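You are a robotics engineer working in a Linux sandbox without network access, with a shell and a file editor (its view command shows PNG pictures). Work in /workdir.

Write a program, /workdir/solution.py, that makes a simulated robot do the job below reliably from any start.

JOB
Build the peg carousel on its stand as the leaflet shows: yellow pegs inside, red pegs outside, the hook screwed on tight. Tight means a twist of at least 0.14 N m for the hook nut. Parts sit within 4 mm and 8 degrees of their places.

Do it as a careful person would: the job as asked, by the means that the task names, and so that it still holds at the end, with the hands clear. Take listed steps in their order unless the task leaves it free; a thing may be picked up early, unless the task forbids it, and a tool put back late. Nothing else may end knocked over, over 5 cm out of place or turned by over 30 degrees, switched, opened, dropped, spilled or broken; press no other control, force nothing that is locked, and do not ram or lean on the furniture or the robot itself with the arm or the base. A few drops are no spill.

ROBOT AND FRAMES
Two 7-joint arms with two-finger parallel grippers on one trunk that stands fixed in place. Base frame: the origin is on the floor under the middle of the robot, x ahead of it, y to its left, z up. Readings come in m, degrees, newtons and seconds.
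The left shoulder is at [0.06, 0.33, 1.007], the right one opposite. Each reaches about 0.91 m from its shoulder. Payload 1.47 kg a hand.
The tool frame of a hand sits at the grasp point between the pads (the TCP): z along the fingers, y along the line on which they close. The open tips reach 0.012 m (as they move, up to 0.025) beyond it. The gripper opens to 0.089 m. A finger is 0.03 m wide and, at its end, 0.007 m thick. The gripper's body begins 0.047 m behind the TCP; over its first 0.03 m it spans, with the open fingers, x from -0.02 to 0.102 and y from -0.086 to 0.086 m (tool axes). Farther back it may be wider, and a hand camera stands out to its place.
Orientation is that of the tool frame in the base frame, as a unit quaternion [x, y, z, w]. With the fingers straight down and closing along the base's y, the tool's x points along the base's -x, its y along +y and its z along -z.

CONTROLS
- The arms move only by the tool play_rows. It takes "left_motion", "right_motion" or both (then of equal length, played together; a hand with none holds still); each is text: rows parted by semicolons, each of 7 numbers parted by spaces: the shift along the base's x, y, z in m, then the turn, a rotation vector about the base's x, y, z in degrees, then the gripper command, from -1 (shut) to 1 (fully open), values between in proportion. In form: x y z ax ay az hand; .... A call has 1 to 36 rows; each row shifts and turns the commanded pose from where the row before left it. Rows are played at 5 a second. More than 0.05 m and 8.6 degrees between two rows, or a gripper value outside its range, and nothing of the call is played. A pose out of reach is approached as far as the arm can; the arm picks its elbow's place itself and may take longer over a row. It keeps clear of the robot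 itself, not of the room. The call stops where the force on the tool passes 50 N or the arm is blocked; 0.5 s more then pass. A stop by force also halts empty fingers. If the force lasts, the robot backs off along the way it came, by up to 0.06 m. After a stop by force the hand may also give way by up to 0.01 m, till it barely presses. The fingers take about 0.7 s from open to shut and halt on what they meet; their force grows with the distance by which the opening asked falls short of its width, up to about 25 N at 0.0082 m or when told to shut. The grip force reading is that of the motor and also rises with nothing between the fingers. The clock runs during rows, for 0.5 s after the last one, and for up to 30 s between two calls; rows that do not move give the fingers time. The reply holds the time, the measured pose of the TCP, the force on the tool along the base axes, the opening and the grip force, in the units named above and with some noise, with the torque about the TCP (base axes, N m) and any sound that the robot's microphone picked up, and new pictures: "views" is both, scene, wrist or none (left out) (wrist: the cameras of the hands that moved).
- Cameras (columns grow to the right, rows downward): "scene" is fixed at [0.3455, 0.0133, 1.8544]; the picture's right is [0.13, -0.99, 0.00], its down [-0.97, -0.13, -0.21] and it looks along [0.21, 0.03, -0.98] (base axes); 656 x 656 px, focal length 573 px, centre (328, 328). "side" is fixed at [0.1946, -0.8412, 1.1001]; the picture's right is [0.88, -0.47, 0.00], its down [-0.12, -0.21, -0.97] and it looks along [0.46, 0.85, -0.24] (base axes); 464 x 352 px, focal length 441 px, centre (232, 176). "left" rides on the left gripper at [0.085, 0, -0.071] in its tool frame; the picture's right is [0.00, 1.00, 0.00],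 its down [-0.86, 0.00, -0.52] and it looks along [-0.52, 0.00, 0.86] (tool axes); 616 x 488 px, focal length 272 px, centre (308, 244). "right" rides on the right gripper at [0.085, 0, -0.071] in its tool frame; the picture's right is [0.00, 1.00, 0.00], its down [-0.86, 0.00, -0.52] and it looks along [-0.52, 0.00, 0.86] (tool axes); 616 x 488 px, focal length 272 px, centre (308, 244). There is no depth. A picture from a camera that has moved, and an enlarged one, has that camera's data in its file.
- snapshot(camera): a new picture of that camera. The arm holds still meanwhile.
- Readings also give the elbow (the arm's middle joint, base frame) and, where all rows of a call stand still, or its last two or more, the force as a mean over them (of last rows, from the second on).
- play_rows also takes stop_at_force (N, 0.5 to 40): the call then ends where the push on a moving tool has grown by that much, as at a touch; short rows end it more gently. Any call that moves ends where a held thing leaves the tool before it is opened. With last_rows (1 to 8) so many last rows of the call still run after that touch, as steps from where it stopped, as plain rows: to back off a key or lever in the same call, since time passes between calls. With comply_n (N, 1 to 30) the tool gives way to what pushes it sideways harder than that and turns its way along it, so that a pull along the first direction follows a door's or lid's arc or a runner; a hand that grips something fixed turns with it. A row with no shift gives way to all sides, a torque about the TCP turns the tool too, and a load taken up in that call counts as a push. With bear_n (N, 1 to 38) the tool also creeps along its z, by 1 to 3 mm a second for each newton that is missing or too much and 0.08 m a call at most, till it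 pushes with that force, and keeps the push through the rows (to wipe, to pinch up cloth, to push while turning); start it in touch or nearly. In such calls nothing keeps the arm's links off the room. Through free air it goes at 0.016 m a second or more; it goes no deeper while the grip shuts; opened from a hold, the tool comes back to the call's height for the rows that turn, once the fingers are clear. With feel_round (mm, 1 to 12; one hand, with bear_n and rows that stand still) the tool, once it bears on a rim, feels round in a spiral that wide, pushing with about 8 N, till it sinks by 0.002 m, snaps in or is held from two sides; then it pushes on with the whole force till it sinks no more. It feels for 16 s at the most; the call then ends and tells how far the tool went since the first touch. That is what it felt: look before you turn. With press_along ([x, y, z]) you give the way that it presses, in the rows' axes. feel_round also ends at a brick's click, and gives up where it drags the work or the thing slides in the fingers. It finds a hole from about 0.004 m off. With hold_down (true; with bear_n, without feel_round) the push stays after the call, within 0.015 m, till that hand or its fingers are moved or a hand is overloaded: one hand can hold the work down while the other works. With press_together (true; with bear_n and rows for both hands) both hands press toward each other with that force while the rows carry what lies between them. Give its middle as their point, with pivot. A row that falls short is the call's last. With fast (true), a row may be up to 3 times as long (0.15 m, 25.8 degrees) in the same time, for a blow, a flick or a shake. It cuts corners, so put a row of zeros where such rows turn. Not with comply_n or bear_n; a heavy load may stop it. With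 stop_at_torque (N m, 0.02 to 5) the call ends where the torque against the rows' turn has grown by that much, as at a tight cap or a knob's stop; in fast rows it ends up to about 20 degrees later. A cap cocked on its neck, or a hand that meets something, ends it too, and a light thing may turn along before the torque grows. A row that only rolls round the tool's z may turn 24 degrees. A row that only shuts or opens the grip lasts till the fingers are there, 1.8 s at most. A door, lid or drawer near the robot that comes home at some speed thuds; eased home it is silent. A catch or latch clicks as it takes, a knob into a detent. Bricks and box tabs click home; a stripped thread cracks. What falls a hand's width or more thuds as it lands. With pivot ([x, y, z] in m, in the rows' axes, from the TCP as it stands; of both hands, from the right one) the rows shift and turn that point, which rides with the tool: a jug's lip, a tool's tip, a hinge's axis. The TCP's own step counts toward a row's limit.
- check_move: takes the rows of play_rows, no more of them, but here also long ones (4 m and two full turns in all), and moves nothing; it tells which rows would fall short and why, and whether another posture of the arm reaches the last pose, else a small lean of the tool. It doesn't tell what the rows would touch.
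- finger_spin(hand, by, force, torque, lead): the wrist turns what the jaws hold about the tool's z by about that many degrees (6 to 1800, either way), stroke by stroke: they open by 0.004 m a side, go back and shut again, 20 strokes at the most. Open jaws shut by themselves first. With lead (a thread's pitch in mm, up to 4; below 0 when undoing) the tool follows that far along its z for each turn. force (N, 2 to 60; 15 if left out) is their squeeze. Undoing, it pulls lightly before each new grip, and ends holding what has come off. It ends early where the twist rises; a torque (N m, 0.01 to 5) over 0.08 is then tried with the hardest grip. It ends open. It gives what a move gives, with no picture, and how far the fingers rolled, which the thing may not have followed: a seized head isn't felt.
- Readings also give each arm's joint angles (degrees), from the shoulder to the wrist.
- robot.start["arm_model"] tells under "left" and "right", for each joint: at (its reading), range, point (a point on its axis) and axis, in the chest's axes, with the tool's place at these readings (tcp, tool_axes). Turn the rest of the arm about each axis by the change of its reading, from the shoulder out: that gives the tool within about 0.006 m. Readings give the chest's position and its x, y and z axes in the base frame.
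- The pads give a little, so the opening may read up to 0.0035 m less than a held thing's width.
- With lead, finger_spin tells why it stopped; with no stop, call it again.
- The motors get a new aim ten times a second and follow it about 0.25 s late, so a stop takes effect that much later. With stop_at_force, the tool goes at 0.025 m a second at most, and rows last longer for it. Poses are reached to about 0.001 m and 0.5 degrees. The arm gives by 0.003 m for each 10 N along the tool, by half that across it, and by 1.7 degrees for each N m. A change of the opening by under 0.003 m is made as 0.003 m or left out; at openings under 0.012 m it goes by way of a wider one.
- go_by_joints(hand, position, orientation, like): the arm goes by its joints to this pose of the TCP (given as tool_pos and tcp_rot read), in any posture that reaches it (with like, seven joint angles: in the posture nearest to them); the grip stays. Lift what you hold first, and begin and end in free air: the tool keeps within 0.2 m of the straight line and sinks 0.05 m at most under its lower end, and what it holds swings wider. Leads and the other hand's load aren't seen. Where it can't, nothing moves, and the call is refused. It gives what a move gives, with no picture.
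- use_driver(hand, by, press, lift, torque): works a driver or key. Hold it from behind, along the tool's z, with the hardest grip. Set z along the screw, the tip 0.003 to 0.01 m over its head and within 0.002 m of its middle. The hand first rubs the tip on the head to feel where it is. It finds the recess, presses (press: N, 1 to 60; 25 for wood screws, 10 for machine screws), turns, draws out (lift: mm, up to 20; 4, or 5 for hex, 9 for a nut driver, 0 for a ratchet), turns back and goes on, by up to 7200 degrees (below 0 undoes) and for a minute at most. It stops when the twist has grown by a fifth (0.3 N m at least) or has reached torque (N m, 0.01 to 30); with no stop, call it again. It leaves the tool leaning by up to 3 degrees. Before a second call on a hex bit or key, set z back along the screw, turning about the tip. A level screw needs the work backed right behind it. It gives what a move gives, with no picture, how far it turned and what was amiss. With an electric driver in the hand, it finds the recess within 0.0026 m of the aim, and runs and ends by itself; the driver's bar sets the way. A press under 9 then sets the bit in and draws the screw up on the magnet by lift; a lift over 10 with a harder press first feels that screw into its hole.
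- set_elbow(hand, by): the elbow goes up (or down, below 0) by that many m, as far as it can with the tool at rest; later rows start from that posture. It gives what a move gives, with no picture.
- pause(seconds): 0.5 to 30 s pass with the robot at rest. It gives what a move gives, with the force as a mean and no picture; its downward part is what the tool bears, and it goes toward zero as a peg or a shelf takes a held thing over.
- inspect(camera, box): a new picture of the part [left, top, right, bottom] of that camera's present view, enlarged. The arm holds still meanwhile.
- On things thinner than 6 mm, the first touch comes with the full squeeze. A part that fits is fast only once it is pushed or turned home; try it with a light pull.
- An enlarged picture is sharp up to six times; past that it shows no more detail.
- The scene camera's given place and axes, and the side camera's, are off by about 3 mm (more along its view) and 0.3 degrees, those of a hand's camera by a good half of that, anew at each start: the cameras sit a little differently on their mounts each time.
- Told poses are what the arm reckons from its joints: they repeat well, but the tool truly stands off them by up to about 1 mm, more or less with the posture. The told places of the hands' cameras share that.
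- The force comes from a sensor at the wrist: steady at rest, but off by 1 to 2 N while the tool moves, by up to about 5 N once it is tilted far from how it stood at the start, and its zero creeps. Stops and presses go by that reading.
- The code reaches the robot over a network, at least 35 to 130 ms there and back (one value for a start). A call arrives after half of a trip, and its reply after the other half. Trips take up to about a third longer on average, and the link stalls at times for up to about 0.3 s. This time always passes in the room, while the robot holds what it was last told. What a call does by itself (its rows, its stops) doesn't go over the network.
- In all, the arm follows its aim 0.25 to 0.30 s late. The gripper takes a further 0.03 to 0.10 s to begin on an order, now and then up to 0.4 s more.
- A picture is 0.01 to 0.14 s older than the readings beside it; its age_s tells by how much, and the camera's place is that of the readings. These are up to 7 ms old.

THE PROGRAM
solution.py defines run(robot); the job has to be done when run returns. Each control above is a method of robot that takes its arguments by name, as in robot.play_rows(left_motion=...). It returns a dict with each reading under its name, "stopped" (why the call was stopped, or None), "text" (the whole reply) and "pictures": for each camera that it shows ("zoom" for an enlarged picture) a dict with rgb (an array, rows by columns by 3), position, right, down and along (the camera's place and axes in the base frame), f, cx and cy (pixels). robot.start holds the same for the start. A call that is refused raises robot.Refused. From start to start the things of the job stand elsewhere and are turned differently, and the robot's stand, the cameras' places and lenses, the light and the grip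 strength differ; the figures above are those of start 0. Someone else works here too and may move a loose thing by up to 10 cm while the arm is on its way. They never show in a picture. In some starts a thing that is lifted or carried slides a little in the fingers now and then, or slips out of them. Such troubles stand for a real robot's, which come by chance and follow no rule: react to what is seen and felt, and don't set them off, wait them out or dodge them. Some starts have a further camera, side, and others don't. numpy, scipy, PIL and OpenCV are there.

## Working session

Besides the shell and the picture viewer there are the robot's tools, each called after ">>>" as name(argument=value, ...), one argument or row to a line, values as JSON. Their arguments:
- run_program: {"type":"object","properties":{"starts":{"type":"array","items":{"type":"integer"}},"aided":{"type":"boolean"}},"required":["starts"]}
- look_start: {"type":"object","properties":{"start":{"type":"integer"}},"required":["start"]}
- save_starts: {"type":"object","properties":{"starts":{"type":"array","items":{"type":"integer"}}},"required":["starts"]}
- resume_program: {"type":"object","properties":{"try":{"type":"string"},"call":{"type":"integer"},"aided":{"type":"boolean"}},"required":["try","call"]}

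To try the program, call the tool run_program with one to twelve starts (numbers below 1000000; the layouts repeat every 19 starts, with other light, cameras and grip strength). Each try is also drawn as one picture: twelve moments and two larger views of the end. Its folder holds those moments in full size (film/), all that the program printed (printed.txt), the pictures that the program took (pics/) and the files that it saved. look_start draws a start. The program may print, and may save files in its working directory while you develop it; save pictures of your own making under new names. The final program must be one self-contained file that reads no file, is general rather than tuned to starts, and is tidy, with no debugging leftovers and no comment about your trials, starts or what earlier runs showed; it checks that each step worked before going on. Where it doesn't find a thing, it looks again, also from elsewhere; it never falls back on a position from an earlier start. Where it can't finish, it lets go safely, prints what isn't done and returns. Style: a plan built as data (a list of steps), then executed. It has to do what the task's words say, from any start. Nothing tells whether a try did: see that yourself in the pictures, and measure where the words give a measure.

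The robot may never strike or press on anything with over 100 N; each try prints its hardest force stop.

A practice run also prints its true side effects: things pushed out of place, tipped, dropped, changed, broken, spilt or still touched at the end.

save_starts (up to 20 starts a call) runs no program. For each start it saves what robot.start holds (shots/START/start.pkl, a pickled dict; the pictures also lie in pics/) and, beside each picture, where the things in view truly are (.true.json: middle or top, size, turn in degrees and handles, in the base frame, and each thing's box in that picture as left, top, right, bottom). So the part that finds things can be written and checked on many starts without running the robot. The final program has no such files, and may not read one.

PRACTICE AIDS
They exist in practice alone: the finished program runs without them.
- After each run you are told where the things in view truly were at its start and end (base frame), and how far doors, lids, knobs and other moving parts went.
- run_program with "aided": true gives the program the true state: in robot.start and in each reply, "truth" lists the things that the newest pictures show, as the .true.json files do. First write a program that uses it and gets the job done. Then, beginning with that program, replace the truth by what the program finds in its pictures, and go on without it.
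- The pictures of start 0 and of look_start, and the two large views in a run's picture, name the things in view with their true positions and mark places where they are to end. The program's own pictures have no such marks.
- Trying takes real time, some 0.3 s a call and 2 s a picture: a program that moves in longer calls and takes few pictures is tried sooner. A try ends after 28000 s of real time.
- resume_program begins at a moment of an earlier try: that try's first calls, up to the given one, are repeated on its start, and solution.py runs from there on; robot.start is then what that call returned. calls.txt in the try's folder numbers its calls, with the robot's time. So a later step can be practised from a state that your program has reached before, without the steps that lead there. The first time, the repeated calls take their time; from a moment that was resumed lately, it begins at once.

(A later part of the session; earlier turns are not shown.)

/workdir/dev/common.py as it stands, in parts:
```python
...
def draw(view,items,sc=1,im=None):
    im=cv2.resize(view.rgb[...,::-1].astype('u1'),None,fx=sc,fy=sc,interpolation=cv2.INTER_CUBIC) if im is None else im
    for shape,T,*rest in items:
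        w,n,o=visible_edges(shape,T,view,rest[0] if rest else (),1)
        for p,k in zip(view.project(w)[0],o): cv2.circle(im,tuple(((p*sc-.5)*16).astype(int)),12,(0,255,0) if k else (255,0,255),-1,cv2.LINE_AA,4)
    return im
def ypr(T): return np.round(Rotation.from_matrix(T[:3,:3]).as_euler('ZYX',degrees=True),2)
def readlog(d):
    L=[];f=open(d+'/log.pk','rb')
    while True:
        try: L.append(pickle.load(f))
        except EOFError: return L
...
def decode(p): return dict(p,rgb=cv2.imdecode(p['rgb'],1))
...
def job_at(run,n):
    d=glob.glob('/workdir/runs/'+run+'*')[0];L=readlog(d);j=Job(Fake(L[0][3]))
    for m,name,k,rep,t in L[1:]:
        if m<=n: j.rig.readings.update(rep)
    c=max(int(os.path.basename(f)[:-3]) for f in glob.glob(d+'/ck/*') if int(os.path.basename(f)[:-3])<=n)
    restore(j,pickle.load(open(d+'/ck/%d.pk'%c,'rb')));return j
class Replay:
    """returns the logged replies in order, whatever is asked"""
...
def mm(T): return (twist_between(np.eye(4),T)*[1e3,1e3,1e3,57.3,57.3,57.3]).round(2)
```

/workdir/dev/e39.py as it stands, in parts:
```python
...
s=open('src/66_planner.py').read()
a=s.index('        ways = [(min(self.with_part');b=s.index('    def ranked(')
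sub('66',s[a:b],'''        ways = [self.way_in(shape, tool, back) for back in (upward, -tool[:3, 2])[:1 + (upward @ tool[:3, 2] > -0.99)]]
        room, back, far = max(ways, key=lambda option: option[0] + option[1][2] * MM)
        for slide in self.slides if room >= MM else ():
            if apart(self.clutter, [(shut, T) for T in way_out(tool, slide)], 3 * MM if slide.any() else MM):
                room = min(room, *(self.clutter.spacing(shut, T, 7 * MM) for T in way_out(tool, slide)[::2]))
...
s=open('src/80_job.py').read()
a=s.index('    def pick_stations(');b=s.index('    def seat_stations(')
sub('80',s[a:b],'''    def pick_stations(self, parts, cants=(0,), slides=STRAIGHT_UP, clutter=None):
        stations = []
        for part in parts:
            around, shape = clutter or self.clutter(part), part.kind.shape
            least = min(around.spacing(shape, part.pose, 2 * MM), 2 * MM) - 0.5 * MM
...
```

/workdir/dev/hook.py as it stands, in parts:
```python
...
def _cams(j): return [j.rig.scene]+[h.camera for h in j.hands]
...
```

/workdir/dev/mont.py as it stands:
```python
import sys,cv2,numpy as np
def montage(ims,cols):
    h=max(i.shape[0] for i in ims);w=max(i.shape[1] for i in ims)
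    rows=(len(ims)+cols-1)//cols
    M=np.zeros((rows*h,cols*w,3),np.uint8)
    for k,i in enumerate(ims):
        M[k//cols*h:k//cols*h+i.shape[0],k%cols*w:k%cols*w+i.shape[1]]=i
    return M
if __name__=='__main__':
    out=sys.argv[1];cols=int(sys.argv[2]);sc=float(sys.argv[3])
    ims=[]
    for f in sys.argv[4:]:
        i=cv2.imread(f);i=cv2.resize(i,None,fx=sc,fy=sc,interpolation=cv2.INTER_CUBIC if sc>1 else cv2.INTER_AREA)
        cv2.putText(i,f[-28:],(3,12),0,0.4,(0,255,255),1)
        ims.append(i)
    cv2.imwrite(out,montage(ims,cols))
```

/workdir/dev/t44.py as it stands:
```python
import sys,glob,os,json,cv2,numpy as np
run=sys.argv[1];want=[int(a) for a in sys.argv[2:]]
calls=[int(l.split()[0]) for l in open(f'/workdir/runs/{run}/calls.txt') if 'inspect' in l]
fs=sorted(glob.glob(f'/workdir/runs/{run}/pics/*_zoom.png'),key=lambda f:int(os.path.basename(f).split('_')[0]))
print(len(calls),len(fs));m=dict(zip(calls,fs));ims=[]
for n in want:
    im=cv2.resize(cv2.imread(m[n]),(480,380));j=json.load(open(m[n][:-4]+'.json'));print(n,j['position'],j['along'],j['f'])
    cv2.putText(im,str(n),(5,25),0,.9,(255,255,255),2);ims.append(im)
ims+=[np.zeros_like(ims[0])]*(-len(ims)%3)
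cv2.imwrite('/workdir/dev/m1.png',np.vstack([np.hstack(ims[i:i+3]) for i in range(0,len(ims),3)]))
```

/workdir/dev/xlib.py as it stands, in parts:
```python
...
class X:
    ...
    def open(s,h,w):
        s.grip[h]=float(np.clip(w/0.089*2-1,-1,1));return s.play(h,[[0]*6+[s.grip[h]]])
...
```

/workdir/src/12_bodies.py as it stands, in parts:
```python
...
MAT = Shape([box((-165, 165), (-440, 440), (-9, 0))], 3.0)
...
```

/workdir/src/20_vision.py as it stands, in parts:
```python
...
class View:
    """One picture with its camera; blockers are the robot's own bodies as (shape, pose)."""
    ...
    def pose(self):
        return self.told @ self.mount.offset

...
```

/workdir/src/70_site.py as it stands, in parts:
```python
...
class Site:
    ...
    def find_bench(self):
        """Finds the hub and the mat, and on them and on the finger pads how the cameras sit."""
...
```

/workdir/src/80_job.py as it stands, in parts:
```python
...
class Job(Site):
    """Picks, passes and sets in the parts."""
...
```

```bash
cd /workdir && python dev/t44.py 055_start177 64 113 143 173 219 251 281 312; cat > dev/t45.py <<'E'
exec(open('/workdir/dev/common.py').read())
L=readlog('/workdir/runs/056_start177')
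for n,name,k,rep,t in L[77:86]+L[126:134]:
    print(n,name,round(t),{a:(b if 'motion' not in a else len(b.split(';'))) for a,b in k.items()},rep.get('left_tool_pos'),rep.get('left_contact_force'),rep.get('left_torque'),rep.get('left_opening'),rep.get('left_joint angles'),rep.get('stopped'))
print(L[82][3]['text'])
print(L[82][2])
E
python dev/t45.py
```

```text
222 222
64 [0.5373, -0.0029, 0.902] [0.4333, 0.5737, -0.6951] 656.0
113 [0.538, -0.0039, 0.9031] [0.4309, 0.5745, -0.6959] 659.3
143 [0.5395, -0.0039, 0.9027] [0.4234, 0.5767, -0.6986] 658.6
173 [0.6517, 0.1498, 0.9285] [-0.3005, -0.4119, -0.8603] 711.9
219 [0.6644, 0.1688, 0.903] [-0.4166, -0.584, -0.6967] 682.8
251 [0.6545, 0.1515, 0.9269] [-0.3157, -0.4173, -0.8521] 711.9
281 [0.6523, 0.1494, 0.9272] [-0.3029, -0.417, -0.857] 704.9
312 [0.6517, 0.1505, 0.9271] [-0.3041, -0.4157, -0.8572] 708.7
77 play_rows 240 {'right_motion': 17} [0.3303, 0.5113, 1.0072] [-0.2, 0.0, 0.1] [0.01, -0.02, 0.01] 0.089 [-24.4, -30.2, -7.7, 138.1, -4.1, 71.8, -29.7] None
78 play_rows 244 {'left_motion': 19} [0.588, 0.0647, 0.8548] [0.2, 0.1, 0.4] [-0.02, 0.04, 0.01] 0.0259 [13.2, 30.9, 16.4, 94.9, -10.4, 56.0, -93.5] None
79 inspect 245 {'camera': 'left', 'box': [179, 153, 399, 327]} None None None None None None
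80 play_rows 248 {'left_motion': 4} [0.5891, 0.0647, 0.8132] [0.3, -0.1, -0.1] [0.0, 0.06, 0.0] 0.0259 [13.2, 34.3, 15.9, 97.1, -11.3, 50.0, -92.6] None
81 play_rows 252 {'left_motion': 8, 'stop_at_force': 7} [0.5899, 0.0639, 0.7928] [-0.2, 0.3, 1.4] [-0.04, -0.01, 0.0] 0.0259 [13.7, 36.4, 15.4, 97.3, -12.6, 47.7, -92.1] stopped in row 7 (left hand): the force on the tool changed by as much as was asked; the commanded pose now lies on the row's line, as far along as the tool got
82 play_rows 254 {'left_motion': 5} [0.5876, 0.0648, 0.8547] [0.2, 0.1, 0.1] [-0.02, 0.04, 0.0] 0.0259 [12.8, 30.9, 16.9, 95.1, -10.7, 55.9, -93.0] None
83 play_rows 258 {'left_motion': 19} [0.3305, 0.5116, 1.007] [-0.1, -0.1, 0.0] [0.01, 0.0, 0.0] 0.0259 [-23.4, -30.0, -8.8, 137.8, -4.4, 72.1, -29.9] None
84 inspect 259 {'camera': 'scene', 'box': [5, 41, 222, 258]} None None None None None None
85 inspect 260 {'camera': 'scene', 'box': [5, 218, 222, 435]} None None None None None None
126 go_by_joints 341 {'hand': 'right', 'position': [0.33023199999999997, -0.5114628000000001, 1.0071], 'like': [-25.327406277574863, -30.085569372951273, -7.10127208841999, 138.02945492468547, -3.738187861544926, 71.90117414796565, -30.317094128132062], 'orientation': [1.0, 0.0, 0.0, 6.123233995736766e-17]} [0.3303, 0.5116, 1.0072] [-0.1, -0.2, -0.2] [0.03, 0.01, 0.02] 0.0883 [-24.8, -30.0, -7.5, 137.9, -4.1, 72.0, -30.1] None
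127 play_rows 345 {'left_motion': 19} [0.5866, 0.0399, 0.8564] [0.0, 0.3, 0.4] [-0.07, 0.03, 0.01] 0.0262 [16.9, 33.1, 20.7, 92.7, -30.1, 59.4, -73.8] None
128 inspect 346 {'camera': 'left', 'box': [156, 77, 408, 276]} None None None None None None
129 play_rows 348 {'left_motion': 4} [0.5879, 0.0383, 0.8165] [0.1, 0.2, 0.5] [-0.05, 0.03, 0.03] 0.0262 [18.1, 36.6, 19.2, 94.0, -33.1, 54.9, -71.1] None
130 play_rows 350 {'left_motion': 8, 'stop_at_force': 7} [0.5878, 0.039, 0.7811] [0.0, 0.5, 0.4] [-0.1, 0.02, 0.0] 0.0262 [18.7, 39.9, 17.9, 94.6, -35.0, 51.3, -69.1] None
131 play_rows 353 {'left_motion': 1} [0.5885, 0.039, 0.781] [0.0, 0.0, 0.2] [-0.04, 0.02, 0.02] 0.0122 [18.7, 40.3, 18.0, 93.8, -34.7, 52.1, -69.6] None
132 play_rows 358 {'left_motion': 7} [0.5884, 0.0392, 0.8564] [-0.1, 0.1, -0.1] [-0.03, 0.01, 0.02] 0.0122 [17.5, 33.5, 20.4, 92.0, -30.8, 59.9, -73.8] None
133 play_rows 374 {'left_motion': 29} [0.4984, 0.3434, 0.8226] [0.1, 0.0, -0.2] [-0.01, 0.03, 0.01] 0.0122 [-3.6, 13.6, -3.1, 124.4, 14.8, 53.2, 38.6] None
t: 158.5
left_tool_pos: [0.5876, 0.0648, 0.8547]
left_tcp_rot: [-0.45, 0.893, 0.003, 0.0]
left_contact_force: [0.2, 0.1, 0.1]
left_torque: [-0.02, 0.04, 0.0]
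left_opening: 0.0259
left_grasp_force: 0.0
left_joint angles: [12.8, 30.9, 16.9, 95.1, -10.7, 55.9, -93.0]
left_elbow: [0.2452, 0.2721, 1.2331]
right_tool_pos: [0.3297, -0.5109, 1.0074]
right_tcp_rot: [1.0, 0.004, -0.004, 0.0]
right_contact_force: [0.8, -0.3, 0.2]
right_torque: [0.04, 0.11, -0.01]
right_opening: 0.089
right_grasp_force: 0.0
right_joint angles: [-31.1, -29.6, -2.1, 137.7, -1.3, 72.3, -33.0]
right_elbow: [-0.0261, -0.28, 1.2881]
left joints allow a turn about the tool's z of: [100.0, -300.0]
chest position: [0.0001, 0.0, 1.0071]
chest axes: [[1.0, 0.0, 0.0], [0.0, 1.0, 0.0], [0.0, 0.0, 1.0]]
{'left_motion': '-0.00011 0.00005 0.00713 -0.01309 0.02899 0.04349 -0.41573;-0.00028 0.00011 0.01732 -0.03171 0.07044 0.10562 -0.41573;-0.00047 0.00020 0.02035 0.02333 0.12553 0.04550 -0.41573;-0.00082 0.00035 0.01365 0.21920 0.22898 -0.23530 -0.41573;-0.00021 0.00009 0.00354 0.05674 0.05946 -0.06100 -0.41573'}
```

View /workdir/dev/m1.png

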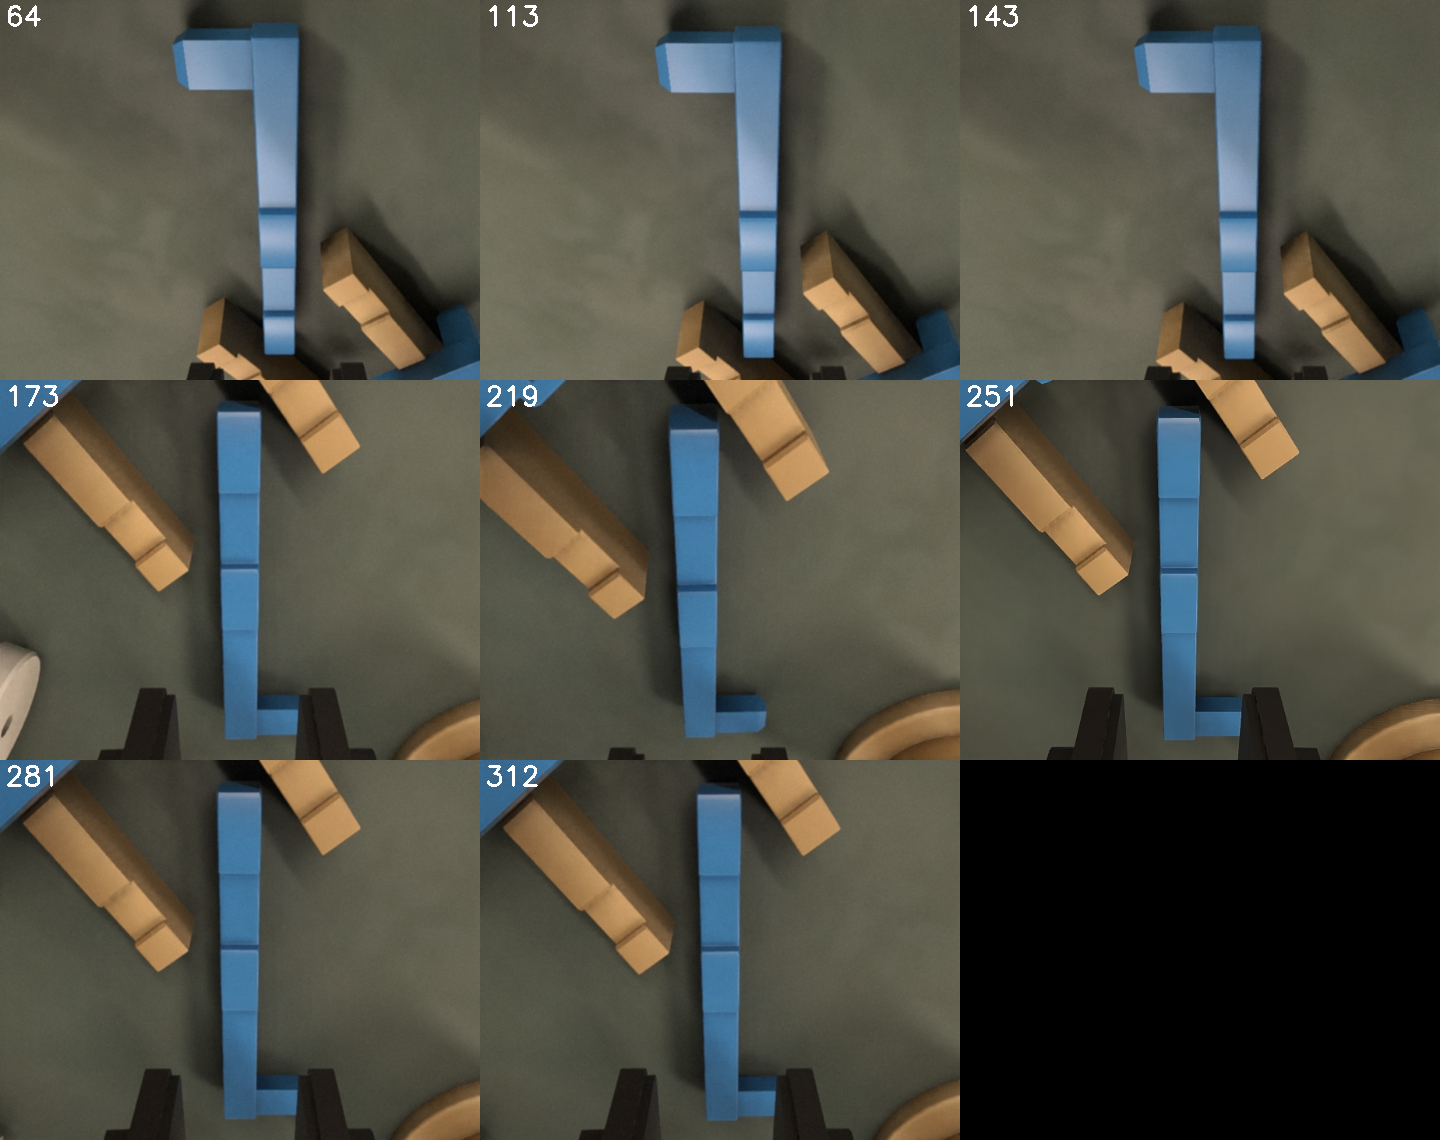

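```bash
cd /workdir && cat src/12_bodies.py src/60_bench.py src/40_clutter.py; cat > dev/t46.py <<'E'
exec(open('/workdir/dev/common.py').read())
j=job_at('056_start177',77)
L=readlog('/workdir/runs/056_start177')
ims=[]
for n in (79,128,32,33,37,38):
    for m,name,k,rep,t in L[1:]:
        if m==n and name=='inspect':
            cam=j.rig.scene if k['camera']=='scene' else j.rig.hands[k['camera']].camera
            v=View(decode(rep['pictures']['zoom']),cam.mount,[])
            ims.append(cv2.resize(draw(v,[b for b in j.bench.bodies]),(616,488)))
ims+=[np.zeros_like(ims[0])]*(-len(ims)%2)
cv2.imwrite('dev/m1.png',np.vstack([np.hstack(ims[i:i+2]) for i in range(0,len(ims),2)]))
E
python dev/t46.py; grep -h "\] bench" runs/*/diag.txt | awk '{$1="";$2="";print}' | sort | uniq | awk 'NR%6==0' | head -30
```

```text
def finger_tip(opening):
    """How far the fingertips reach beyond the TCP at this opening, both in mm."""
    return np.sqrt(57.7 ** 2 - (opening / 2 - 8) ** 2) - 32.7


@lru_cache(None)
def gripper_shape(opening, whole=True):
    """The gripper in its tool frame at an opening in whole mm; if not whole, only what its camera sees."""
    out = min(50, 86 - opening / 2)
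    linkage = [(x, y, z) for x in (-8, 8) for y, z in ((4, -45), (17, -45), (30, -60), (out, -72), (out, -105), (4, -105))]
    finger = [box((-15, 15), (0, 7), (-38, 0)), box((-8, 8), (1, 13), (-45, -12)), box((-14, 14), (0, 17), (-51, -37)),
              np.array(linkage, float)]
    pieces = [(piece + (0, opening / 2, finger_tip(opening))) * (1, side, 1) for piece in finger for side in (1, -1)]
    pieces.append(np.vstack([box((-20, 29), (-50, 50), [-45]), box((-37, 37), (-50, 50), [-150])]))
    if whole:
        pieces += [box((-57, -30), (-18, 18), (-124, -79)), box((72, 112), (-22, 22), (-104, -60)),
                   np.vstack([box((75, 95), (-12, 12), [-85]), box([30], (-12, 12), (-135, -105))]),
                   lathe([(44, -150), (56, -290)], 8)]
    return Shape(pieces, 4.0)


def pads_shape():
    """The ends of the wide open fingers, as the hand's camera sees them."""
    shape = Shape([box((-14, 16), (44.45 * side, 51 * side), (-26, 10)) for side in (1, -1)], 1.0)
    shape.edges = tuple(column[shape.edges[0][:, 2] > -0.01] for column in shape.edges)
    return shape


def racks_shape(rails=(10.5, 291.5, 29.5, 128.0, 6.1, 25.5), blocks=(-28.0, -268.0, 58.2, 95.3, 13.0, 19.5)):
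    """The two rails for the arms and the three blocks for the pegs, from the middle of the mat's top."""
    return Shape([box((x + k * apart - half, x + k * apart + half), (y - long, y + long), (0, high))
                  for (x, y, apart, long, half, high), ks in ((rails, (-1, 1)), (blocks, (-1, 0, 1))) for k in ks], 2.5)


def hub_face(points):
    """Which points, in the hub's frame, are on its top face and not in a slot."""
    angle = (np.arctan2(points[:, 1], points[:, 0]) + np.pi / 6) % (np.pi / 3) - np.pi / 6
    out, beside = np.hypot(points[:, 0], points[:, 1]) / MM * (np.cos(angle), abs(np.sin(angle)))
    return (np.hypot(out, beside) < 34) & ((abs(out - 22) > 6.4) | (beside > 4.9))


ARM, PEG, HOOK, HUB, RACKS, PADS = arm_shape(), peg_shape(), hook_shape(), hub_shape(), racks_shape(), pads_shape()
BERTH = Shape([box((-10, 10), (-8, 8), (0, 19))], 2.0)
HUB_FACE = hub_face, (0.045, 0.045)
BARE_MAT = lambda points: (MAT.distance(points - UP * MM) < 0) & (RACKS.distance(points + UP * MM) > 0), (0.19, 0.47)
SLOTS = [pose(turn(a), turn(a)[:, 0] * 0.022) for a in range(0, 360, 60)]
STAR = Shape([carry(slot, hull.points) / MM for slot in SLOTS for hull in ARM.hulls], 3.0)
MAT_HALF, MAT_THICK, HUB_HEIGHT = np.array([0.165, 0.440]), 0.009, 0.069
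MAT = Shape([box((-165, 165), (-440, 440), (-9, 0))], 3.0)
MAT.cloud = MAT.edges[0]
LEAFLET = Shape([[(x, y, z) for x, z in ((175, -9), (323, 248), (327, -9)) for y in (-212, 212)]], 7.0)
TABLE = box((-207, 375), (-510, 510), [-9]) * MM


# ---------------------------------------------------------------- the work place

SURE = 0.6
LOOSE_LAYER = 0.065


def way(azimuth, elevation):
    return turn(azimuth, -elevation)[:, 0]


def side_of(name):
    return 1 if name == "left" else -1


class Bench:
    """What stands fixed: the hub on its stand, and the mat with the racks on it and the leaflet behind it."""

    def __init__(self, hub, mat):
        self.hub, self.mat = hub, mat
        self.bodies = [(HUB, hub), (RACKS, mat), (MAT, mat), (LEAFLET, mat)]

    def grid(self, xs, ys, zs=(0,)):
        """Points given in mm from the middle of the mat's top."""
        return carry(self.mat, box(xs, ys, zs) * MM)

    def ground(self, points):
        on_mat = (abs(within(self.mat, points)[:, :2]) < MAT_HALF + MM).all(1)
        return self.mat[2, 3] - MAT_THICK * ~on_mat

    def by_leaflet(self, points):
        """Which points are at the leaflet or behind it."""
        x, y, z = np.moveaxis(within(self.mat, points), -1, 0)
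        return (x > 0.172 + 0.45 * z) & (abs(y) < 0.215)

    def over_table(self, points):
        x, y, _ = np.moveaxis(within(self.mat, points), -1, 0)
        return (x > TABLE[0, 0]) & (x < TABLE[-1, 0]) & (abs(y) < TABLE[-1, 1])

    def above_loose(self, points):
        """The top of the layer in which loose parts may stand."""
        return self.ground(points) + LOOSE_LAYER

    def clutter(self, bodies=()):
        return Clutter(self.bodies + list(bodies), self.ground)


def pad_mark(view):
    """Where the open finger pads are, and where a hand camera's view has them."""
    tool, blockers, view.blockers = view.told @ inverse(HAND_CAMERA), view.blockers, ()
    seen = fit(PADS, "black", tool, [view], reaches=(5, 4, 3, 2, 2, 1, 0, 0), prior=stiffness(0.01, 0.05), doubt=1e-5)
    view.blockers = blockers
    return view, tool[:3, 3], seen.pose[:3, 3]


def measured_bench(rough, hub_views, mat_views, pad_views):
    """The bench as all the views have it, once the cameras' mounts are made to agree on it."""
    level, hub, mat = stiffness(0.03, (0.03, 0.03, 10)), rough.hub, rough.mat

    def own_guess(view):
        return spot(HUB_FACE, "light", view, hub[:3, 3], (0.025, 0.025), heading(hub[:, 0]) + np.arange(-4, 5, 2), MM)[0]

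    hub_fit = fit(HUB, "light", hub, hub_views, (), (3, 2, 1, 0, 0), level, doubt=8 * MM, guess=own_guess)
    hub_fit.sightings = [s for s in hub_fit.sightings if s.matched > SURE * s.expected]
    if len({s.view.mount for s in hub_fit.sightings}) < 3:
        raise Setback("the cameras do not agree on the hub")
    calibrate([hub_fit], map(pad_mark, pad_views))
    for reaches, doubt in (((14, 10, 7, 5, 3, 2, 1, 0, 0), 4 * MM), ((2, 1, 0, 0), None)):
        hub_fit = fit(HUB, "light", hub_fit.pose, [s.view for s in hub_fit.sightings], (), (2, 1, 0, 0), level, doubt=doubt)
        mat = pose(mat[:3, :3], (*mat[:2, 3], hub_fit.pose[2, 3] - HUB_HEIGHT))
        mat_fit = fit(MAT, "mat", mat, mat_views, (), reaches, level, stride=2, doubt=doubt)
        mat_fit.sightings = [s for s in mat_fit.sightings if s.matched > 0.4 * s.expected]
        calibrate([hub_fit, mat_fit], map(pad_mark, pad_views))
        hub, mat = hub_fit.pose, mat_fit.pose
    if min(hub_fit.score, mat_fit.score) < SURE:
        raise Setback("the hub and the mat do not look as they should")
    return Bench(pose(turn(heading(hub[:, 0])), hub[:3, 3]), pose(turn(heading(mat[:, 0])), (*mat[:2, 3], hub[2, 3] - HUB_HEIGHT)))


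# ---------------------------------------------------------------- keeping clear

class Clutter:
    """Bodies to keep clear of, as (shape, pose), and the ground as a function of points."""

    def __init__(self, bodies, ground):
        self.bodies, self.ground = list(bodies), ground
        points = np.vstack([carry(T, shape.cloud) for shape, T in bodies] or [np.zeros((0, 3))])
        self.points = points[np.argsort(points[:, 2])].astype(np.float32)
        self.heights = self.points[:, 2].copy()

    def plus(self, *bodies):
        return Clutter(self.bodies + list(bodies), self.ground)

    @cached_property
    def berths(self):
        """The heads of the upright pegs, which topple at the lightest touch, with some room over them."""
        return Clutter([(BERTH, T) for shape, T in self.bodies if shape is PEG and lean(T[:3, 2]) < 10], None)

    def headroom(self, shape, T):
        """How far the shape at pose T is above the ground."""
        corners = carry(T, shape.corners)
        return (corners[:, 2] - self.ground(corners)).min()

    def spacing(self, shape, T, most):
        """The least distance between the shape at pose T and the bodies, told up to the given amount."""
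        corners = carry(T, shape.corners)
        low, high = corners.min(0) - max(most, 0), corners.max(0) + max(most, 0)
        near = self.points[slice(*np.searchsorted(self.heights, np.float32([low[2], high[2]])))]
        near = near[(near[:, 0] > low[0]) & (near[:, 0] < high[0]) & (near[:, 1] > low[1]) & (near[:, 1] < high[1])]
        return min(most, shape.distance(within(T, near)).min()) if len(near) else most

    def hidden(self, eye, points):
        """Which points the bodies hide from the eye."""
        return np.min([shape.first_hit(within(T, eye), within(T, points)) for shape, T in self.bodies], axis=0) < 1

    def gap(self, shape, T, most=0.02):
        return self.spacing(shape, T, min(most, self.headroom(shape, T)))


def sweep(A, B, turns=0, step=0.02, degrees=4.0):
    """Tool poses on the straight way from A to B, rolling by so many extra turns about the tool's z."""
    across = np.cross(A[:3, 2], B[:3, 2])
    swing = units(across) * np.arctan2(np.linalg.norm(across), A[:3, 2] @ B[:3, 2])
    rest = (spin(swing) @ A[:3, :3]).T @ B[:3, :3]
    roll = heading(rest[:, 0]) + 360 * turns
    shift = B[:3, 3] - A[:3, 3]
    count = 1 + int(max(np.linalg.norm(shift) / step, np.hypot(roll, np.degrees(np.linalg.norm(swing))) / degrees))
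    return [pose(spin(swing * s) @ A[:3, :3] @ turn(roll * s), A[:3, 3] + shift * s) for s in np.arange(1, count + 1) / count]


def eased(path):
    """Rows along a finely sampled path: two samples a row, but slower at both ends."""
    last = len(path) - 1
    count = int(np.ceil(last / 2)) + 2
    speeds = np.minimum(1, np.minimum(np.arange(count) + 0.7, np.arange(count)[::-1] + 0.35) / 2)
    places = np.cumsum(speeds) / speeds.sum() * last
    while np.diff(places, prepend=0).max() > 2.1:
        speeds = np.insert(speeds, len(speeds) // 2, speeds.max())
        places = np.cumsum(speeds) / speeds.sum() * last
    index = np.minimum(places.astype(int), last - 1)
    return [blend(path[k], path[k + 1], at - k) for k, at in zip(index, places)]
  bench [ 0.5799 -0.0093 0.8176] [29.9 0. 0. ] [-0.0204 -0.0005 -0.069 ]
  bench [ 0.58 -0.0605 0.8182] [29.9 0. 0. ] [-0.02 0.0005 -0.069 ]
  bench [ 0.5805 -0.01 0.8182] [29.9 0. 0. ] [-0.02 -0.0003 -0.069 ]
  bench [ 0.6297 -0.0598 0.8181] [29.9 0. 0. ] [-0.02 -0.0001 -0.069 ]
  bench [ 0.6299 -0.0097 0.8174] [30.2 0. 0. ] [-0.02 -0.0006 -0.069 ]
  bench [ 0.6302 -0.0102 0.8183] [29.9 0. 0. ] [-0.02 0.0002 -0.069 ]
  bench [ 0.6795 -0.1091 0.8185] [30. 0. 0.] [-0.0203 -0.0001 -0.069 ]
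  bench [ 0.6801 -0.0098 0.818 ] [30.1 0. 0. ] [-0.02 0.0002 -0.069 ]
  bench [ 0.6802 -0.1094 0.8174] [30.1 0. 0. ] [-0.0199 0.0007 -0.069 ]
  bench [0.5796 0.0401 0.818 ] [29.9 0. 0. ] [-0.0201 -0.0001 -0.069 ]
  bench [0.58 0.0397 0.8182] [29.9 0. 0. ] [-0.0202 -0.0005 -0.069 ]
  bench [0.5803 0.0395 0.8179] [29.9 0. 0. ] [-0.0202 -0.0007 -0.069 ]
  bench [0.6299 0.0406 0.818 ] [30.1 0. 0. ] [-0.0202 0.0002 -0.069 ]
  bench [0.6306 0.0393 0.8192] [30.2 0. 0. ] [-0.0199 -0.0003 -0.069 ]
  bench [0.6794 0.0389 0.8191] [30. 0. 0.] [-0.0199 -0.0009 -0.069 ]
  bench [0.6799 0.0396 0.8174] [29.9 0. 0. ] [-0.0201 -0.0002 -0.069 ]
  bench [0.6802 0.0406 0.8176] [30.1 0. 0. ] [-0.0199 -0.0005 -0.069 ]
  bench [0.6808 0.0392 0.8182] [29.8 0. 0. ] [-0.0199 0.0002 -0.069 ]
```

View /workdir/dev/m1.png

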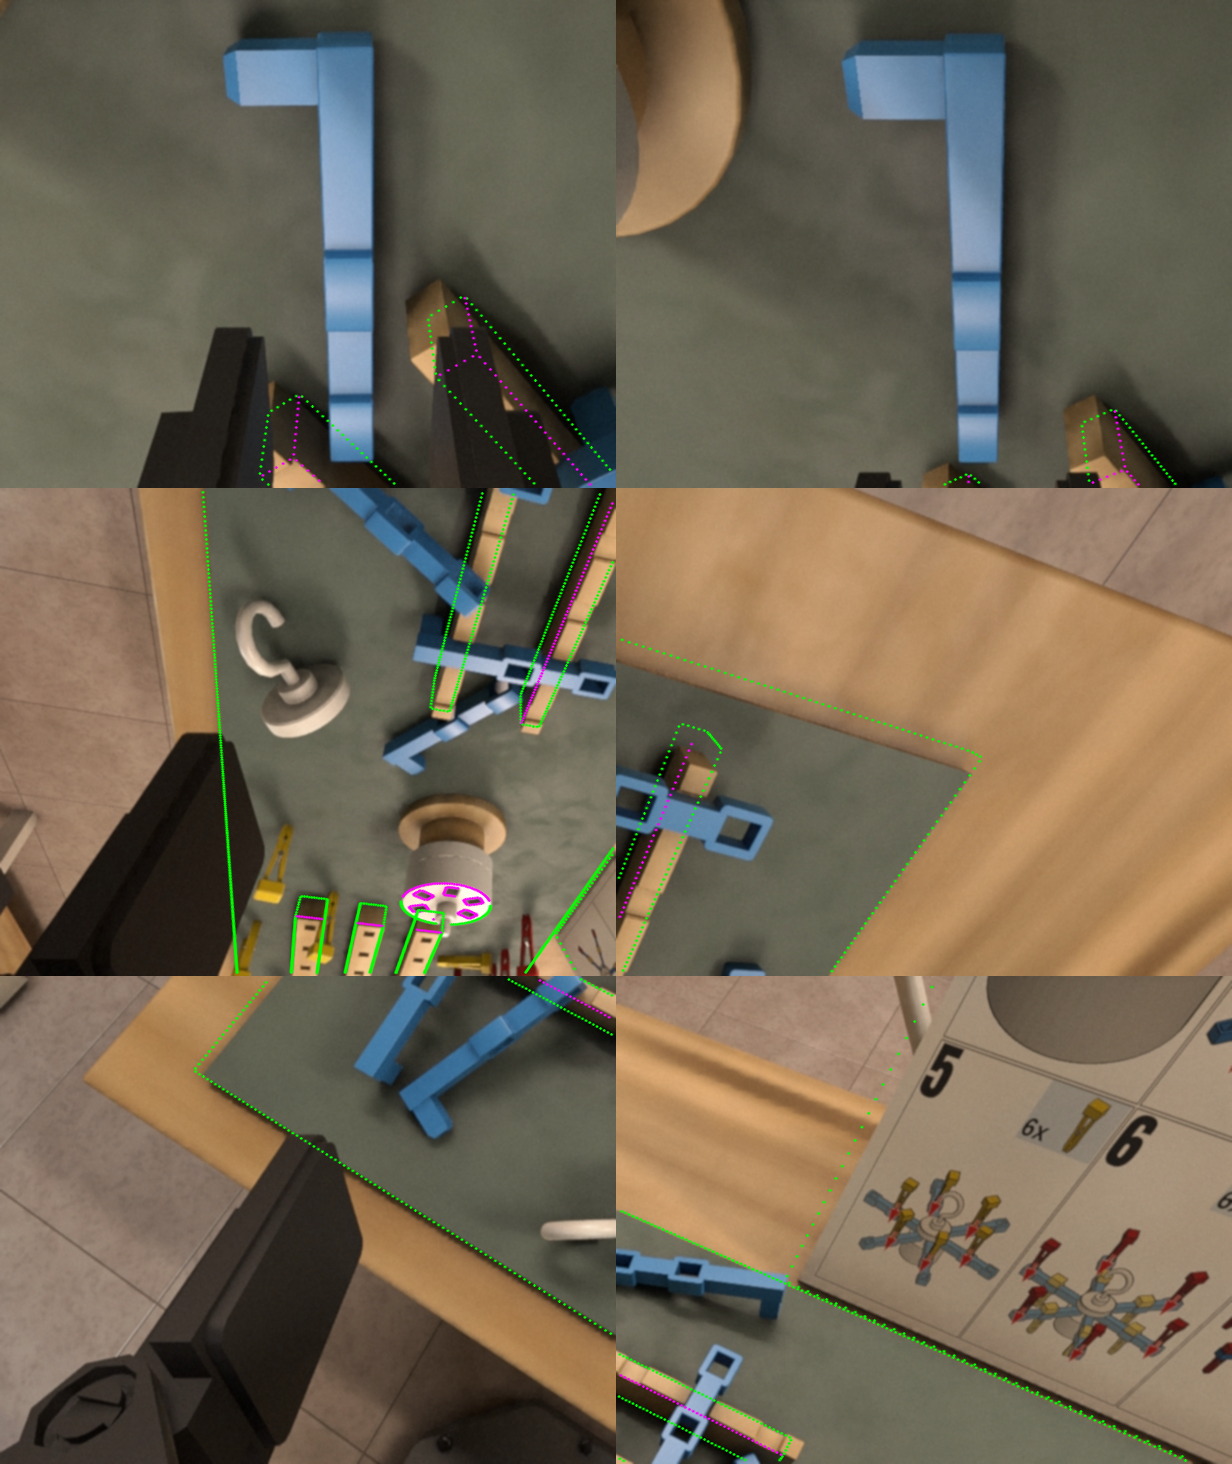

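```bash
cd /workdir && cat src/20_vision.py; cat > dev/t47.py <<'E'
exec(open('/workdir/dev/common.py').read())
_fit=fit;F=[]
def fit(*a,**k):
    f=_fit(*a,**k)
    if a[0] is MAT:
        F.append((f,list(f.sightings)));print('mat',a[2][:3,3],ypr(a[2]),'->',f.pose[:3,3],ypr(f.pose),round(f.score,2),[(round(s.matched),round(s.expected),(s.pose[:2,3]*1e3).round(1)) for s in f.sightings])
    return f
j=Job(Replay(sys.argv[1]));j.find_bench()
print(j.bench.hub[:3,3],(j.bench.mat-j.bench.hub)[:3,3],[mm(c.mount.offset) for c in _cams(j)])
f,S=F[-1]
ims=[cv2.resize(draw(s.view,[(MAT,j.bench.mat)]),(616,520)) for s in S]
ims+=[np.zeros_like(ims[0])]*(-len(ims)%3)
cv2.imwrite('dev/m1.png',np.vstack([np.hstack(ims[i:i+3]) for i in range(0,len(ims),3)]))
E
time python dev/t47.py 056_start177
```

```text
# ---------------------------------------------------------------- pictures

def ramp(value, low, high):
    return np.clip((value - low) / (high - low), 0, 1)


COLOURS = {
    "blue": lambda warm, cool, level: ramp(cool - warm, 0.2, 0.38),
    "red": lambda warm, cool, level: ramp(warm + 0.8 * cool, 0.18, 0.42),
    "yellow": lambda warm, cool, level: ramp(-cool - 1.3 * abs(warm), 0.12, 0.34) * ramp(level, -1.3, -0.9),
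    "mat": lambda warm, cool, level: ramp(np.hypot(warm, cool), 0.17, 0.1),
    "white": lambda warm, cool, level: (ramp(warm + cool + 0.1 * np.maximum(level, 0), 0.04, 0.1) * ramp(level, -0.9, -0.6)
                                        * ramp(abs(warm - cool), 0.31, 0.21) * ramp(warm + cool, 0.3, 0.22)),
    "bench": lambda warm, cool, level: np.maximum(ramp(np.hypot(warm, cool) + np.maximum(warm + cool, 0), 0.14, 0.1),
                                                  ramp(warm - cool, 0.33, 0.39) * ramp(abs(warm + 0.8 * cool), 0.25, 0.15)),
    "glare": lambda warm, cool, level: ramp(level, 0.3, 0.5) * ramp(warm - cool, 0.3, 0.2),
    "light": lambda warm, cool, level: ramp(level + cool - np.percentile(level + cool, 97), -1.0, 0.0),
    "black": lambda warm, cool, level: ramp(level, -0.3, -0.65),
}
TELLING = {"white": 0.8}  # the share of an outline that can show: shaded white takes on the mat's colour


def sample(image, pixels):
    """The image's values at pixel places given as a grid (..., ..., 2)."""
    places = (pixels - 0.5).astype(np.float32)
    return cv2.remap(image, places, None, cv2.INTER_LINEAR, borderMode=cv2.BORDER_REPLICATE).astype(np.float32)


@dataclass(eq=False)
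class Mount:
    """How a camera truly sits relative to its told pose, how far a view may still be off, and the offset's prior."""
    offset: np.ndarray
    doubt: float
    prior: np.ndarray = None
    grey: np.ndarray = field(default_factory=lambda: np.float32([100, 96, 77]))


class View:
    """One picture with its camera; blockers are the robot's own bodies as (shape, pose)."""

    def __init__(self, picture, mount, blockers=()):
        self.mount, self.blockers = mount, blockers
        axes = np.column_stack([picture["right"], picture["down"], picture["along"]])
        self.told = pose(Rotation.from_matrix(axes).as_matrix(), picture["position"])
        self.f, self.centre = picture["f"], np.array([picture["cx"], picture["cy"]])
        self.rgb = cv2.GaussianBlur(picture["rgb"].astype(np.uint8), (0, 0), 0.7)
        self.size = np.array(self.rgb.shape[1::-1])
        self.maps = {}

    @property
    def pose(self):
        return self.told @ self.mount.offset

    @property
    def eye(self):
        return self.pose[:3, 3]

    def project(self, points):
        local = within(self.pose, points)
        depth = np.maximum(local[..., 2], 1e-3)
        return self.centre + self.f * local[..., :2] / depth[..., None], depth

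    def rays(self, pixels):
        flat = (pixels - self.centre) / self.f
        return np.concatenate([flat, np.ones_like(flat[..., :1])], -1) @ self.pose[:3, :3].T

    def at_height(self, pixels, z):
        rays = self.rays(pixels)
        return self.eye + rays * (z - self.eye[2]) / np.minimum(rays[..., 2:], -1e-6)

    def covers(self, middle, radius):
        """Whether a ball may reach into the picture."""
        pixel, depth = self.project(middle)
        return depth > 0.03 and (abs(pixel - self.size / 2) < self.size / 2 + radius * self.f / depth).all()

    def shows(self, points, others=(), border=3):
        """Which points lie in the picture, hidden neither by the robot nor by the other bodies."""
        pixels, depth = self.project(points)
        seen = (depth > 0.03) & (pixels > border).all(1) & (pixels < self.size - border).all(1)
        if seen.any():
            eye, sights = self.eye, points[seen] - self.eye
            ray = sights.mean(0)
            spread = np.sqrt(dot(sights - ray, sights - ray).max())
            for shape, T in (*self.blockers, *others):
                middle = T[:3, :3] @ shape.middle + T[:3, 3] - eye
                aside = middle - ray * min(max(middle @ ray / (ray @ ray), 0), 1)
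                if aside @ aside < (shape.radius + spread) ** 2:
                    seen[seen] = shape.first_hit(within(T, eye), within(T, points[seen])) > 0.997
        return seen

    def paint(self, mask, body, value, margin):
        """Fills the body's outline, widened by a margin in metres, into a mask."""
        shape, T = body
        for points in [shape.cloud] if shape is LEAFLET else [hull.points for hull in shape.hulls]:
            pixels, depth = self.project(carry(T, points))
            if depth.max() > 0.03:
                outline = cv2.convexHull(pixels[depth > 0.03].astype(np.int32))
                cv2.fillConvexPoly(mask, outline, value)
                cv2.polylines(mask, [outline], True, value, 1 + int(2 * margin * self.f / max(depth.min(), 0.1)))

    def colour(self, name):
        """A map from 0 to 255 of how much each pixel has the named colour, judged against the mat's."""
        if name not in self.maps:
            red, green, blue = np.moveaxis(np.log(self.rgb / self.mount.grey + 0.075), -1, 0)
            self.maps[name] = (255 * COLOURS[name](red - green, blue - green, green)).astype(np.uint8)
        return self.maps[name]

    def balance(self, points):
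        """Takes the mat's colour, as this view has it at these points, for the camera's grey."""
        seen = self.shows(points)
        if seen.sum() > 20:
            self.mount.grey, self.maps = np.median(sample(self.rgb, self.project(points[seen])[0][None])[0], axis=0), {}


# ---------------------------------------------------------------- fitting a shape to pictures

@dataclass
class Sighting:
    """A thing's pose as one view has it: information matrix, and how much of its outline matches or lies off its colour."""
    view: View
    pose: np.ndarray
    information: np.ndarray = field(default_factory=lambda: np.zeros((6, 6)))
    matched: int = 0
    stray: int = 0
    expected: int = 0


def visible_edges(shape, T, view, others, stride):
    """The edge samples in sight: their points, outward picture normals and which are on the outline."""
    point, along, one, two = (a[::stride] for a in shape.edges)
    eye = within(T, view.eye)
    sight = eye - point
    sight /= np.linalg.norm(sight, axis=1, keepdims=True)
    facing = np.array([(one * sight).sum(1), (two * sight).sum(1)])
    rim = facing.prod(0) < 0
    keep = (rim | (facing.min(0) > 0.2) & ((one * two).sum(1) < 0.5)) & (abs((along * sight).sum(1)) < 0.97)
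    point, along, one, two, sight, rim = (a[keep] for a in (point, along, one, two, sight, rim))
    out = np.cross(along, sight)
    out *= np.sign((out * (two + one * rim[:, None])).sum(1, keepdims=True) + 1e-9)
    out /= np.linalg.norm(out, axis=1, keepdims=True)
    beside = shape.first_hit(eye, point + 0.1 * MM * (one + two))
    outline = np.isinf(shape.first_hit(eye, point + 1.0 * MM * out)) & np.isinf(beside) & rim
    world = carry(T, point)
    keep = beside > 0.999
    keep[keep] = view.shows(world[keep], others)
    pixels = view.project(world[keep])[0]
    tangent = view.project(carry(T, point + MM * along)[keep])[0] - pixels
    normal = tangent[:, ::-1] * (1, -1) / np.linalg.norm(tangent, axis=1, keepdims=True)
    normal *= np.sign(((view.project(carry(T, point + MM * out)[keep])[0] - pixels) * normal).sum(1, keepdims=True))
    return world[keep], normal, outline[keep]


def nearest_peak(strength, offsets, width, least):
    """Per row, the offset of the peak that is strongest once weighted toward zero; NaN for none."""
    middle = strength[:, 1:-1]
    peaks = (middle >= strength[:, :-2]) & (middle > strength[:, 2:]) & (middle > least)
    worth = np.where(peaks, middle * np.exp(-0.5 * (offsets[1:-1] / width) ** 2), -1)
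    rows, best = np.arange(len(strength)), worth.argmax(1) + 1
    before, top, after = (strength[rows, best + k] for k in (-1, 0, 1))
    between = 0.5 * (before - after) / np.minimum(before - 2 * top + after, -1e-9)
    return np.where(peaks.any(1), offsets[best] + between * (offsets[1] - offsets[0]), np.nan)


def edge_offsets(view, colour, pixels, normal, reach):
    """Pixels from each sample to the picture's edge: where a colour ends or, with no colour, any edge."""
    offsets = np.linspace(-reach, reach, 2 * int(np.clip(1.5 * reach, 6, 24)) + 1)
    gap = max(1.0, offsets[1] - offsets[0]) * (1.2 if colour else 0.7)
    places = pixels[:, None] + offsets[:, None] * normal[:, None]
    image = view.colour(colour) if colour else view.rgb
    step = sample(image, places - gap * normal[:, None]) - sample(image, places + gap * normal[:, None])
    if colour:
        return nearest_peak(step, offsets, 0.7 * reach, 64)
    return nearest_peak(np.linalg.norm(step, axis=2), offsets, 0.6 * reach, 7.0)


def measure(shape, colour, sighting, others, reach, stride=1):
    """Updates a sighting's information from the edges within reach (m); returns the pull on its pose.

    With no reach the final, fine search is made, which takes the creases too.
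    """
    view, T = sighting.view, sighting.pose
    world, normal, outline = visible_edges(shape, T, view, others, stride)
    sighting.information, sighting.matched, sighting.stray, sighting.expected = np.zeros((6, 6)), 0, 0, 0
    if len(world) < 8:
        return np.zeros(6)
    pixels, depth = view.project(world)
    scale = view.f / np.median(depth)
    if colour == "light":
        outline[:] = True
    span = max(3.0, (reach or 0.6 * MM) * scale)
    offset = edge_offsets(view, colour if reach else None, pixels, normal, span)
    if reach:
        offset[~outline] = np.nan
    close = abs(offset) < max(1.2, 0.35 * MM * scale)
    if not reach and colour != "light":
        close &= sample(view.colour(colour), (pixels - 0.7 * span * normal)[None])[0] > 100
        sighting.stray = int((sample(view.colour(colour), (pixels - max(2, 2 * MM * scale) * normal)[None])[0] < 100)[outline].sum())
    sighting.matched, sighting.expected = int((close & outline).sum()), int(outline.sum() * TELLING.get(colour, 1))
    found = np.isfinite(offset)
    if found.sum() < 8:
        return np.zeros(6)
    offset, world, normal, pixels, depth = (a[found] for a in (offset, world, normal, pixels, depth))
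    pull = np.c_[normal * view.f, -((pixels - view.centre) * normal).sum(1)] / depth[:, None] @ view.pose[:3, :3].T
    slope = np.c_[pull, np.cross(world - T[:3, 3], pull)]
    noise = np.hypot(1.5, 0.3 * MM * scale)
    weight = stride / noise ** 2 / (1 + (offset / (0.3 * span)) ** 2) ** 2
    sighting.information = slope.T @ (slope * weight[:, None])
    return slope.T @ (weight * offset)


@dataclass(eq=False)
class Fit:
    pose: np.ndarray
    sightings: list

    @property
    def expected(self):
        return sum(s.expected for s in self.sightings)

    @property
    def score(self):
        """The share of the outline in sight that the pictures bear out."""
        return sum(s.matched for s in self.sightings) / (self.expected + 5)

    @property
    def sure(self):
        return self.score > 0.5 and self.expected >= 35

    @property
    def merit(self):
        """For choosing among fits on the same views: matched outline less a share of the unmatched, and less that off the colour."""
        return (self.score - 0.35) * self.expected - sum(s.stray for s in self.sightings)


WIDE = 10, 8, 6, 5, 4, 3, 2, 1, 0, 0, 0


def fit(shape, colour, T, views, others=(), reaches=(4, 3, 2, 1, 0, 0, 0), prior=None, stride=1, doubt=None, guess=None):
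    """Refines pose T on the views; each may be off by its mount's doubt and begin at its own guess. Reaches are in mm."""
    first, prior = T, stiffness(0.02, 30) if prior is None else prior
    middle = carry(T, shape.middle)
    sightings = [Sighting(view, guess(view) if guess else T) for view in views if view.covers(middle, shape.radius)]
    others = [(other, at) for other, at in others
              if np.linalg.norm(carry(at, other.middle) - middle) < other.radius + shape.radius + 0.1]
    for reach in reaches:
        damping = stiffness(0.01, 12)
        total, pull, ties = prior + damping, prior @ twist_between(T, first), []
        for s in sightings:
            own = measure(shape, colour, s, others, reach * MM, stride) + s.information @ twist_between(T, s.pose)
            slack = doubt or s.view.mount.doubt
            tie = stiffness(slack, 200 * slack)
            give = np.linalg.inv(s.information + tie)
            total = total + tie - tie @ give @ tie
            pull = pull + tie @ give @ own
            ties.append((give @ own, give @ tie))
        step = np.linalg.solve(total, pull)
        for s, (own, follow) in zip(sightings, ties):
            s.pose = nudged(T, own + follow @ step)
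        T = nudged(T, step)
    return Fit(T, sightings)


def calibrate(fits, marks):
    """Finds the cameras' mounts, and with them the things' poses, that make all the sightings agree best.

    Marks are points whose place is known, as (view, place, place where the view has it).
    """
    mounts = list(dict.fromkeys(s.view.mount for f in fits for s in f.sightings))
    size = 6 * (len(mounts) + len(fits))
    cell = {item: slice(6 * k, 6 * k + 6) for k, item in enumerate(mounts + fits)}
    total, pull = np.eye(size), np.zeros(size)
    for mount in mounts:
        total[cell[mount], cell[mount]] += mount.prior
        pull[cell[mount]] -= mount.prior @ twist_between(np.eye(4), mount.offset)
    for view, place, seen in marks:
        slope = -twist_map(view.pose, place)[:3] / (0.3 * MM)
        total[cell[view.mount], cell[view.mount]] += slope.T @ slope
        pull[cell[view.mount]] += slope.T @ (seen - place) / (0.3 * MM)
    for f in fits:
        for s in f.sightings:
            slope = np.zeros((6, size))
            slope[:, cell[f]], slope[:, cell[s.view.mount]] = np.eye(6), -twist_map(s.view.pose, f.pose[:3, 3])
            tie = stiffness(0.5 * MM, 0.2)
            weight = tie - tie @ np.linalg.solve(s.information + tie, tie)
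            total += slope.T @ weight @ slope
            pull += slope.T @ weight @ twist_between(f.pose, s.pose)
    step = np.linalg.solve(total, pull)
    for mount in mounts:
        mount.offset = mount.offset @ nudged(np.eye(4), step[cell[mount]])
    for f in fits:
        f.pose = nudged(f.pose, step[cell[f]])


def from_above(view, colour, middle, half, cell):
    """The colour map as seen from straight above, on the level of the middle, and the place of each cell."""
    xs, ys = (np.arange(-h, h, cell) + m for h, m in zip(half, middle))
    places = np.stack(np.broadcast_arrays(xs[:, None], ys, middle[2]), -1)
    return sample(view.colour(colour), view.project(places)[0]), places


def spot(covers, colour, view, middle, half, yaws, cell=2 * MM):
    """Searches the level of the middle for a flat pattern, given as a test of points; returns pose and likeness."""
    covers, extent = covers
    chart, places = from_above(view, colour, middle, np.add(half, extent), cell)
    chart += 50 * (np.indices(chart.shape).sum(0) % 2)  # a fine chequer keeps blank stretches from matching
    steps = [np.arange(-round(e / cell), round(e / cell) + 1) * cell for e in extent]
    grid = np.stack(np.broadcast_arrays(steps[0][:, None], steps[1], 0), -1)
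    best = (-1, None)
    for yaw in yaws:
        pattern = covers(grid.reshape(-1, 3) @ turn(yaw)).reshape(grid.shape[:2]).astype(np.float32)
        likeness = cv2.matchTemplate(chart, cv2.GaussianBlur(pattern, (0, 0), 0.7), cv2.TM_CCOEFF_NORMED)
        at = np.unravel_index(likeness.argmax(), likeness.shape)
        if likeness[at] > best[0]:
            best = likeness[at], pose(turn(yaw), places[at] - grid[0, 0])
    return best[1], best[0]
mat [ 0.599  -0.043   0.7489] [0. 0. 0.] -> [ 0.6096 -0.0475  0.7496] [ 0.13 -0.   -0.  ] 0.6 [(208, 301, array([610.8, -45.5])), (165, 287, array([608.5, -50.2])), (63, 205, array([608.8, -46.9])), (197, 294, array([610.1, -45.4])), (149, 204, array([610. , -49.6]))]
mat [ 0.6094 -0.0472  0.7492] [ 0.2  -0.05 -0.08] -> [ 0.61   -0.0495  0.7491] [ 0.29 -0.05 -0.07] 0.64 [(204, 301, array([610. , -48.2])), (170, 290, array([610.5, -49.6])), (106, 204, array([610.1, -49.9])), (198, 292, array([610. , -49.1])), (150, 204, array([609.4, -49.7]))]
[ 0.6308 -0.0588  0.8183] [-0.0205  0.0099 -0.069 ] [array([-0.43, -2.19, -2.47,  0.62,  0.4 , -0.11]), array([ 1.91,  0.34,  3.13,  0.  , -0.19, -0.03]), array([-1.5 ,  1.72,  1.62,  0.05, -0.05, -0.17])]
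real	0m2.896s
user	0m3.417s
sys	0m0.325s
```

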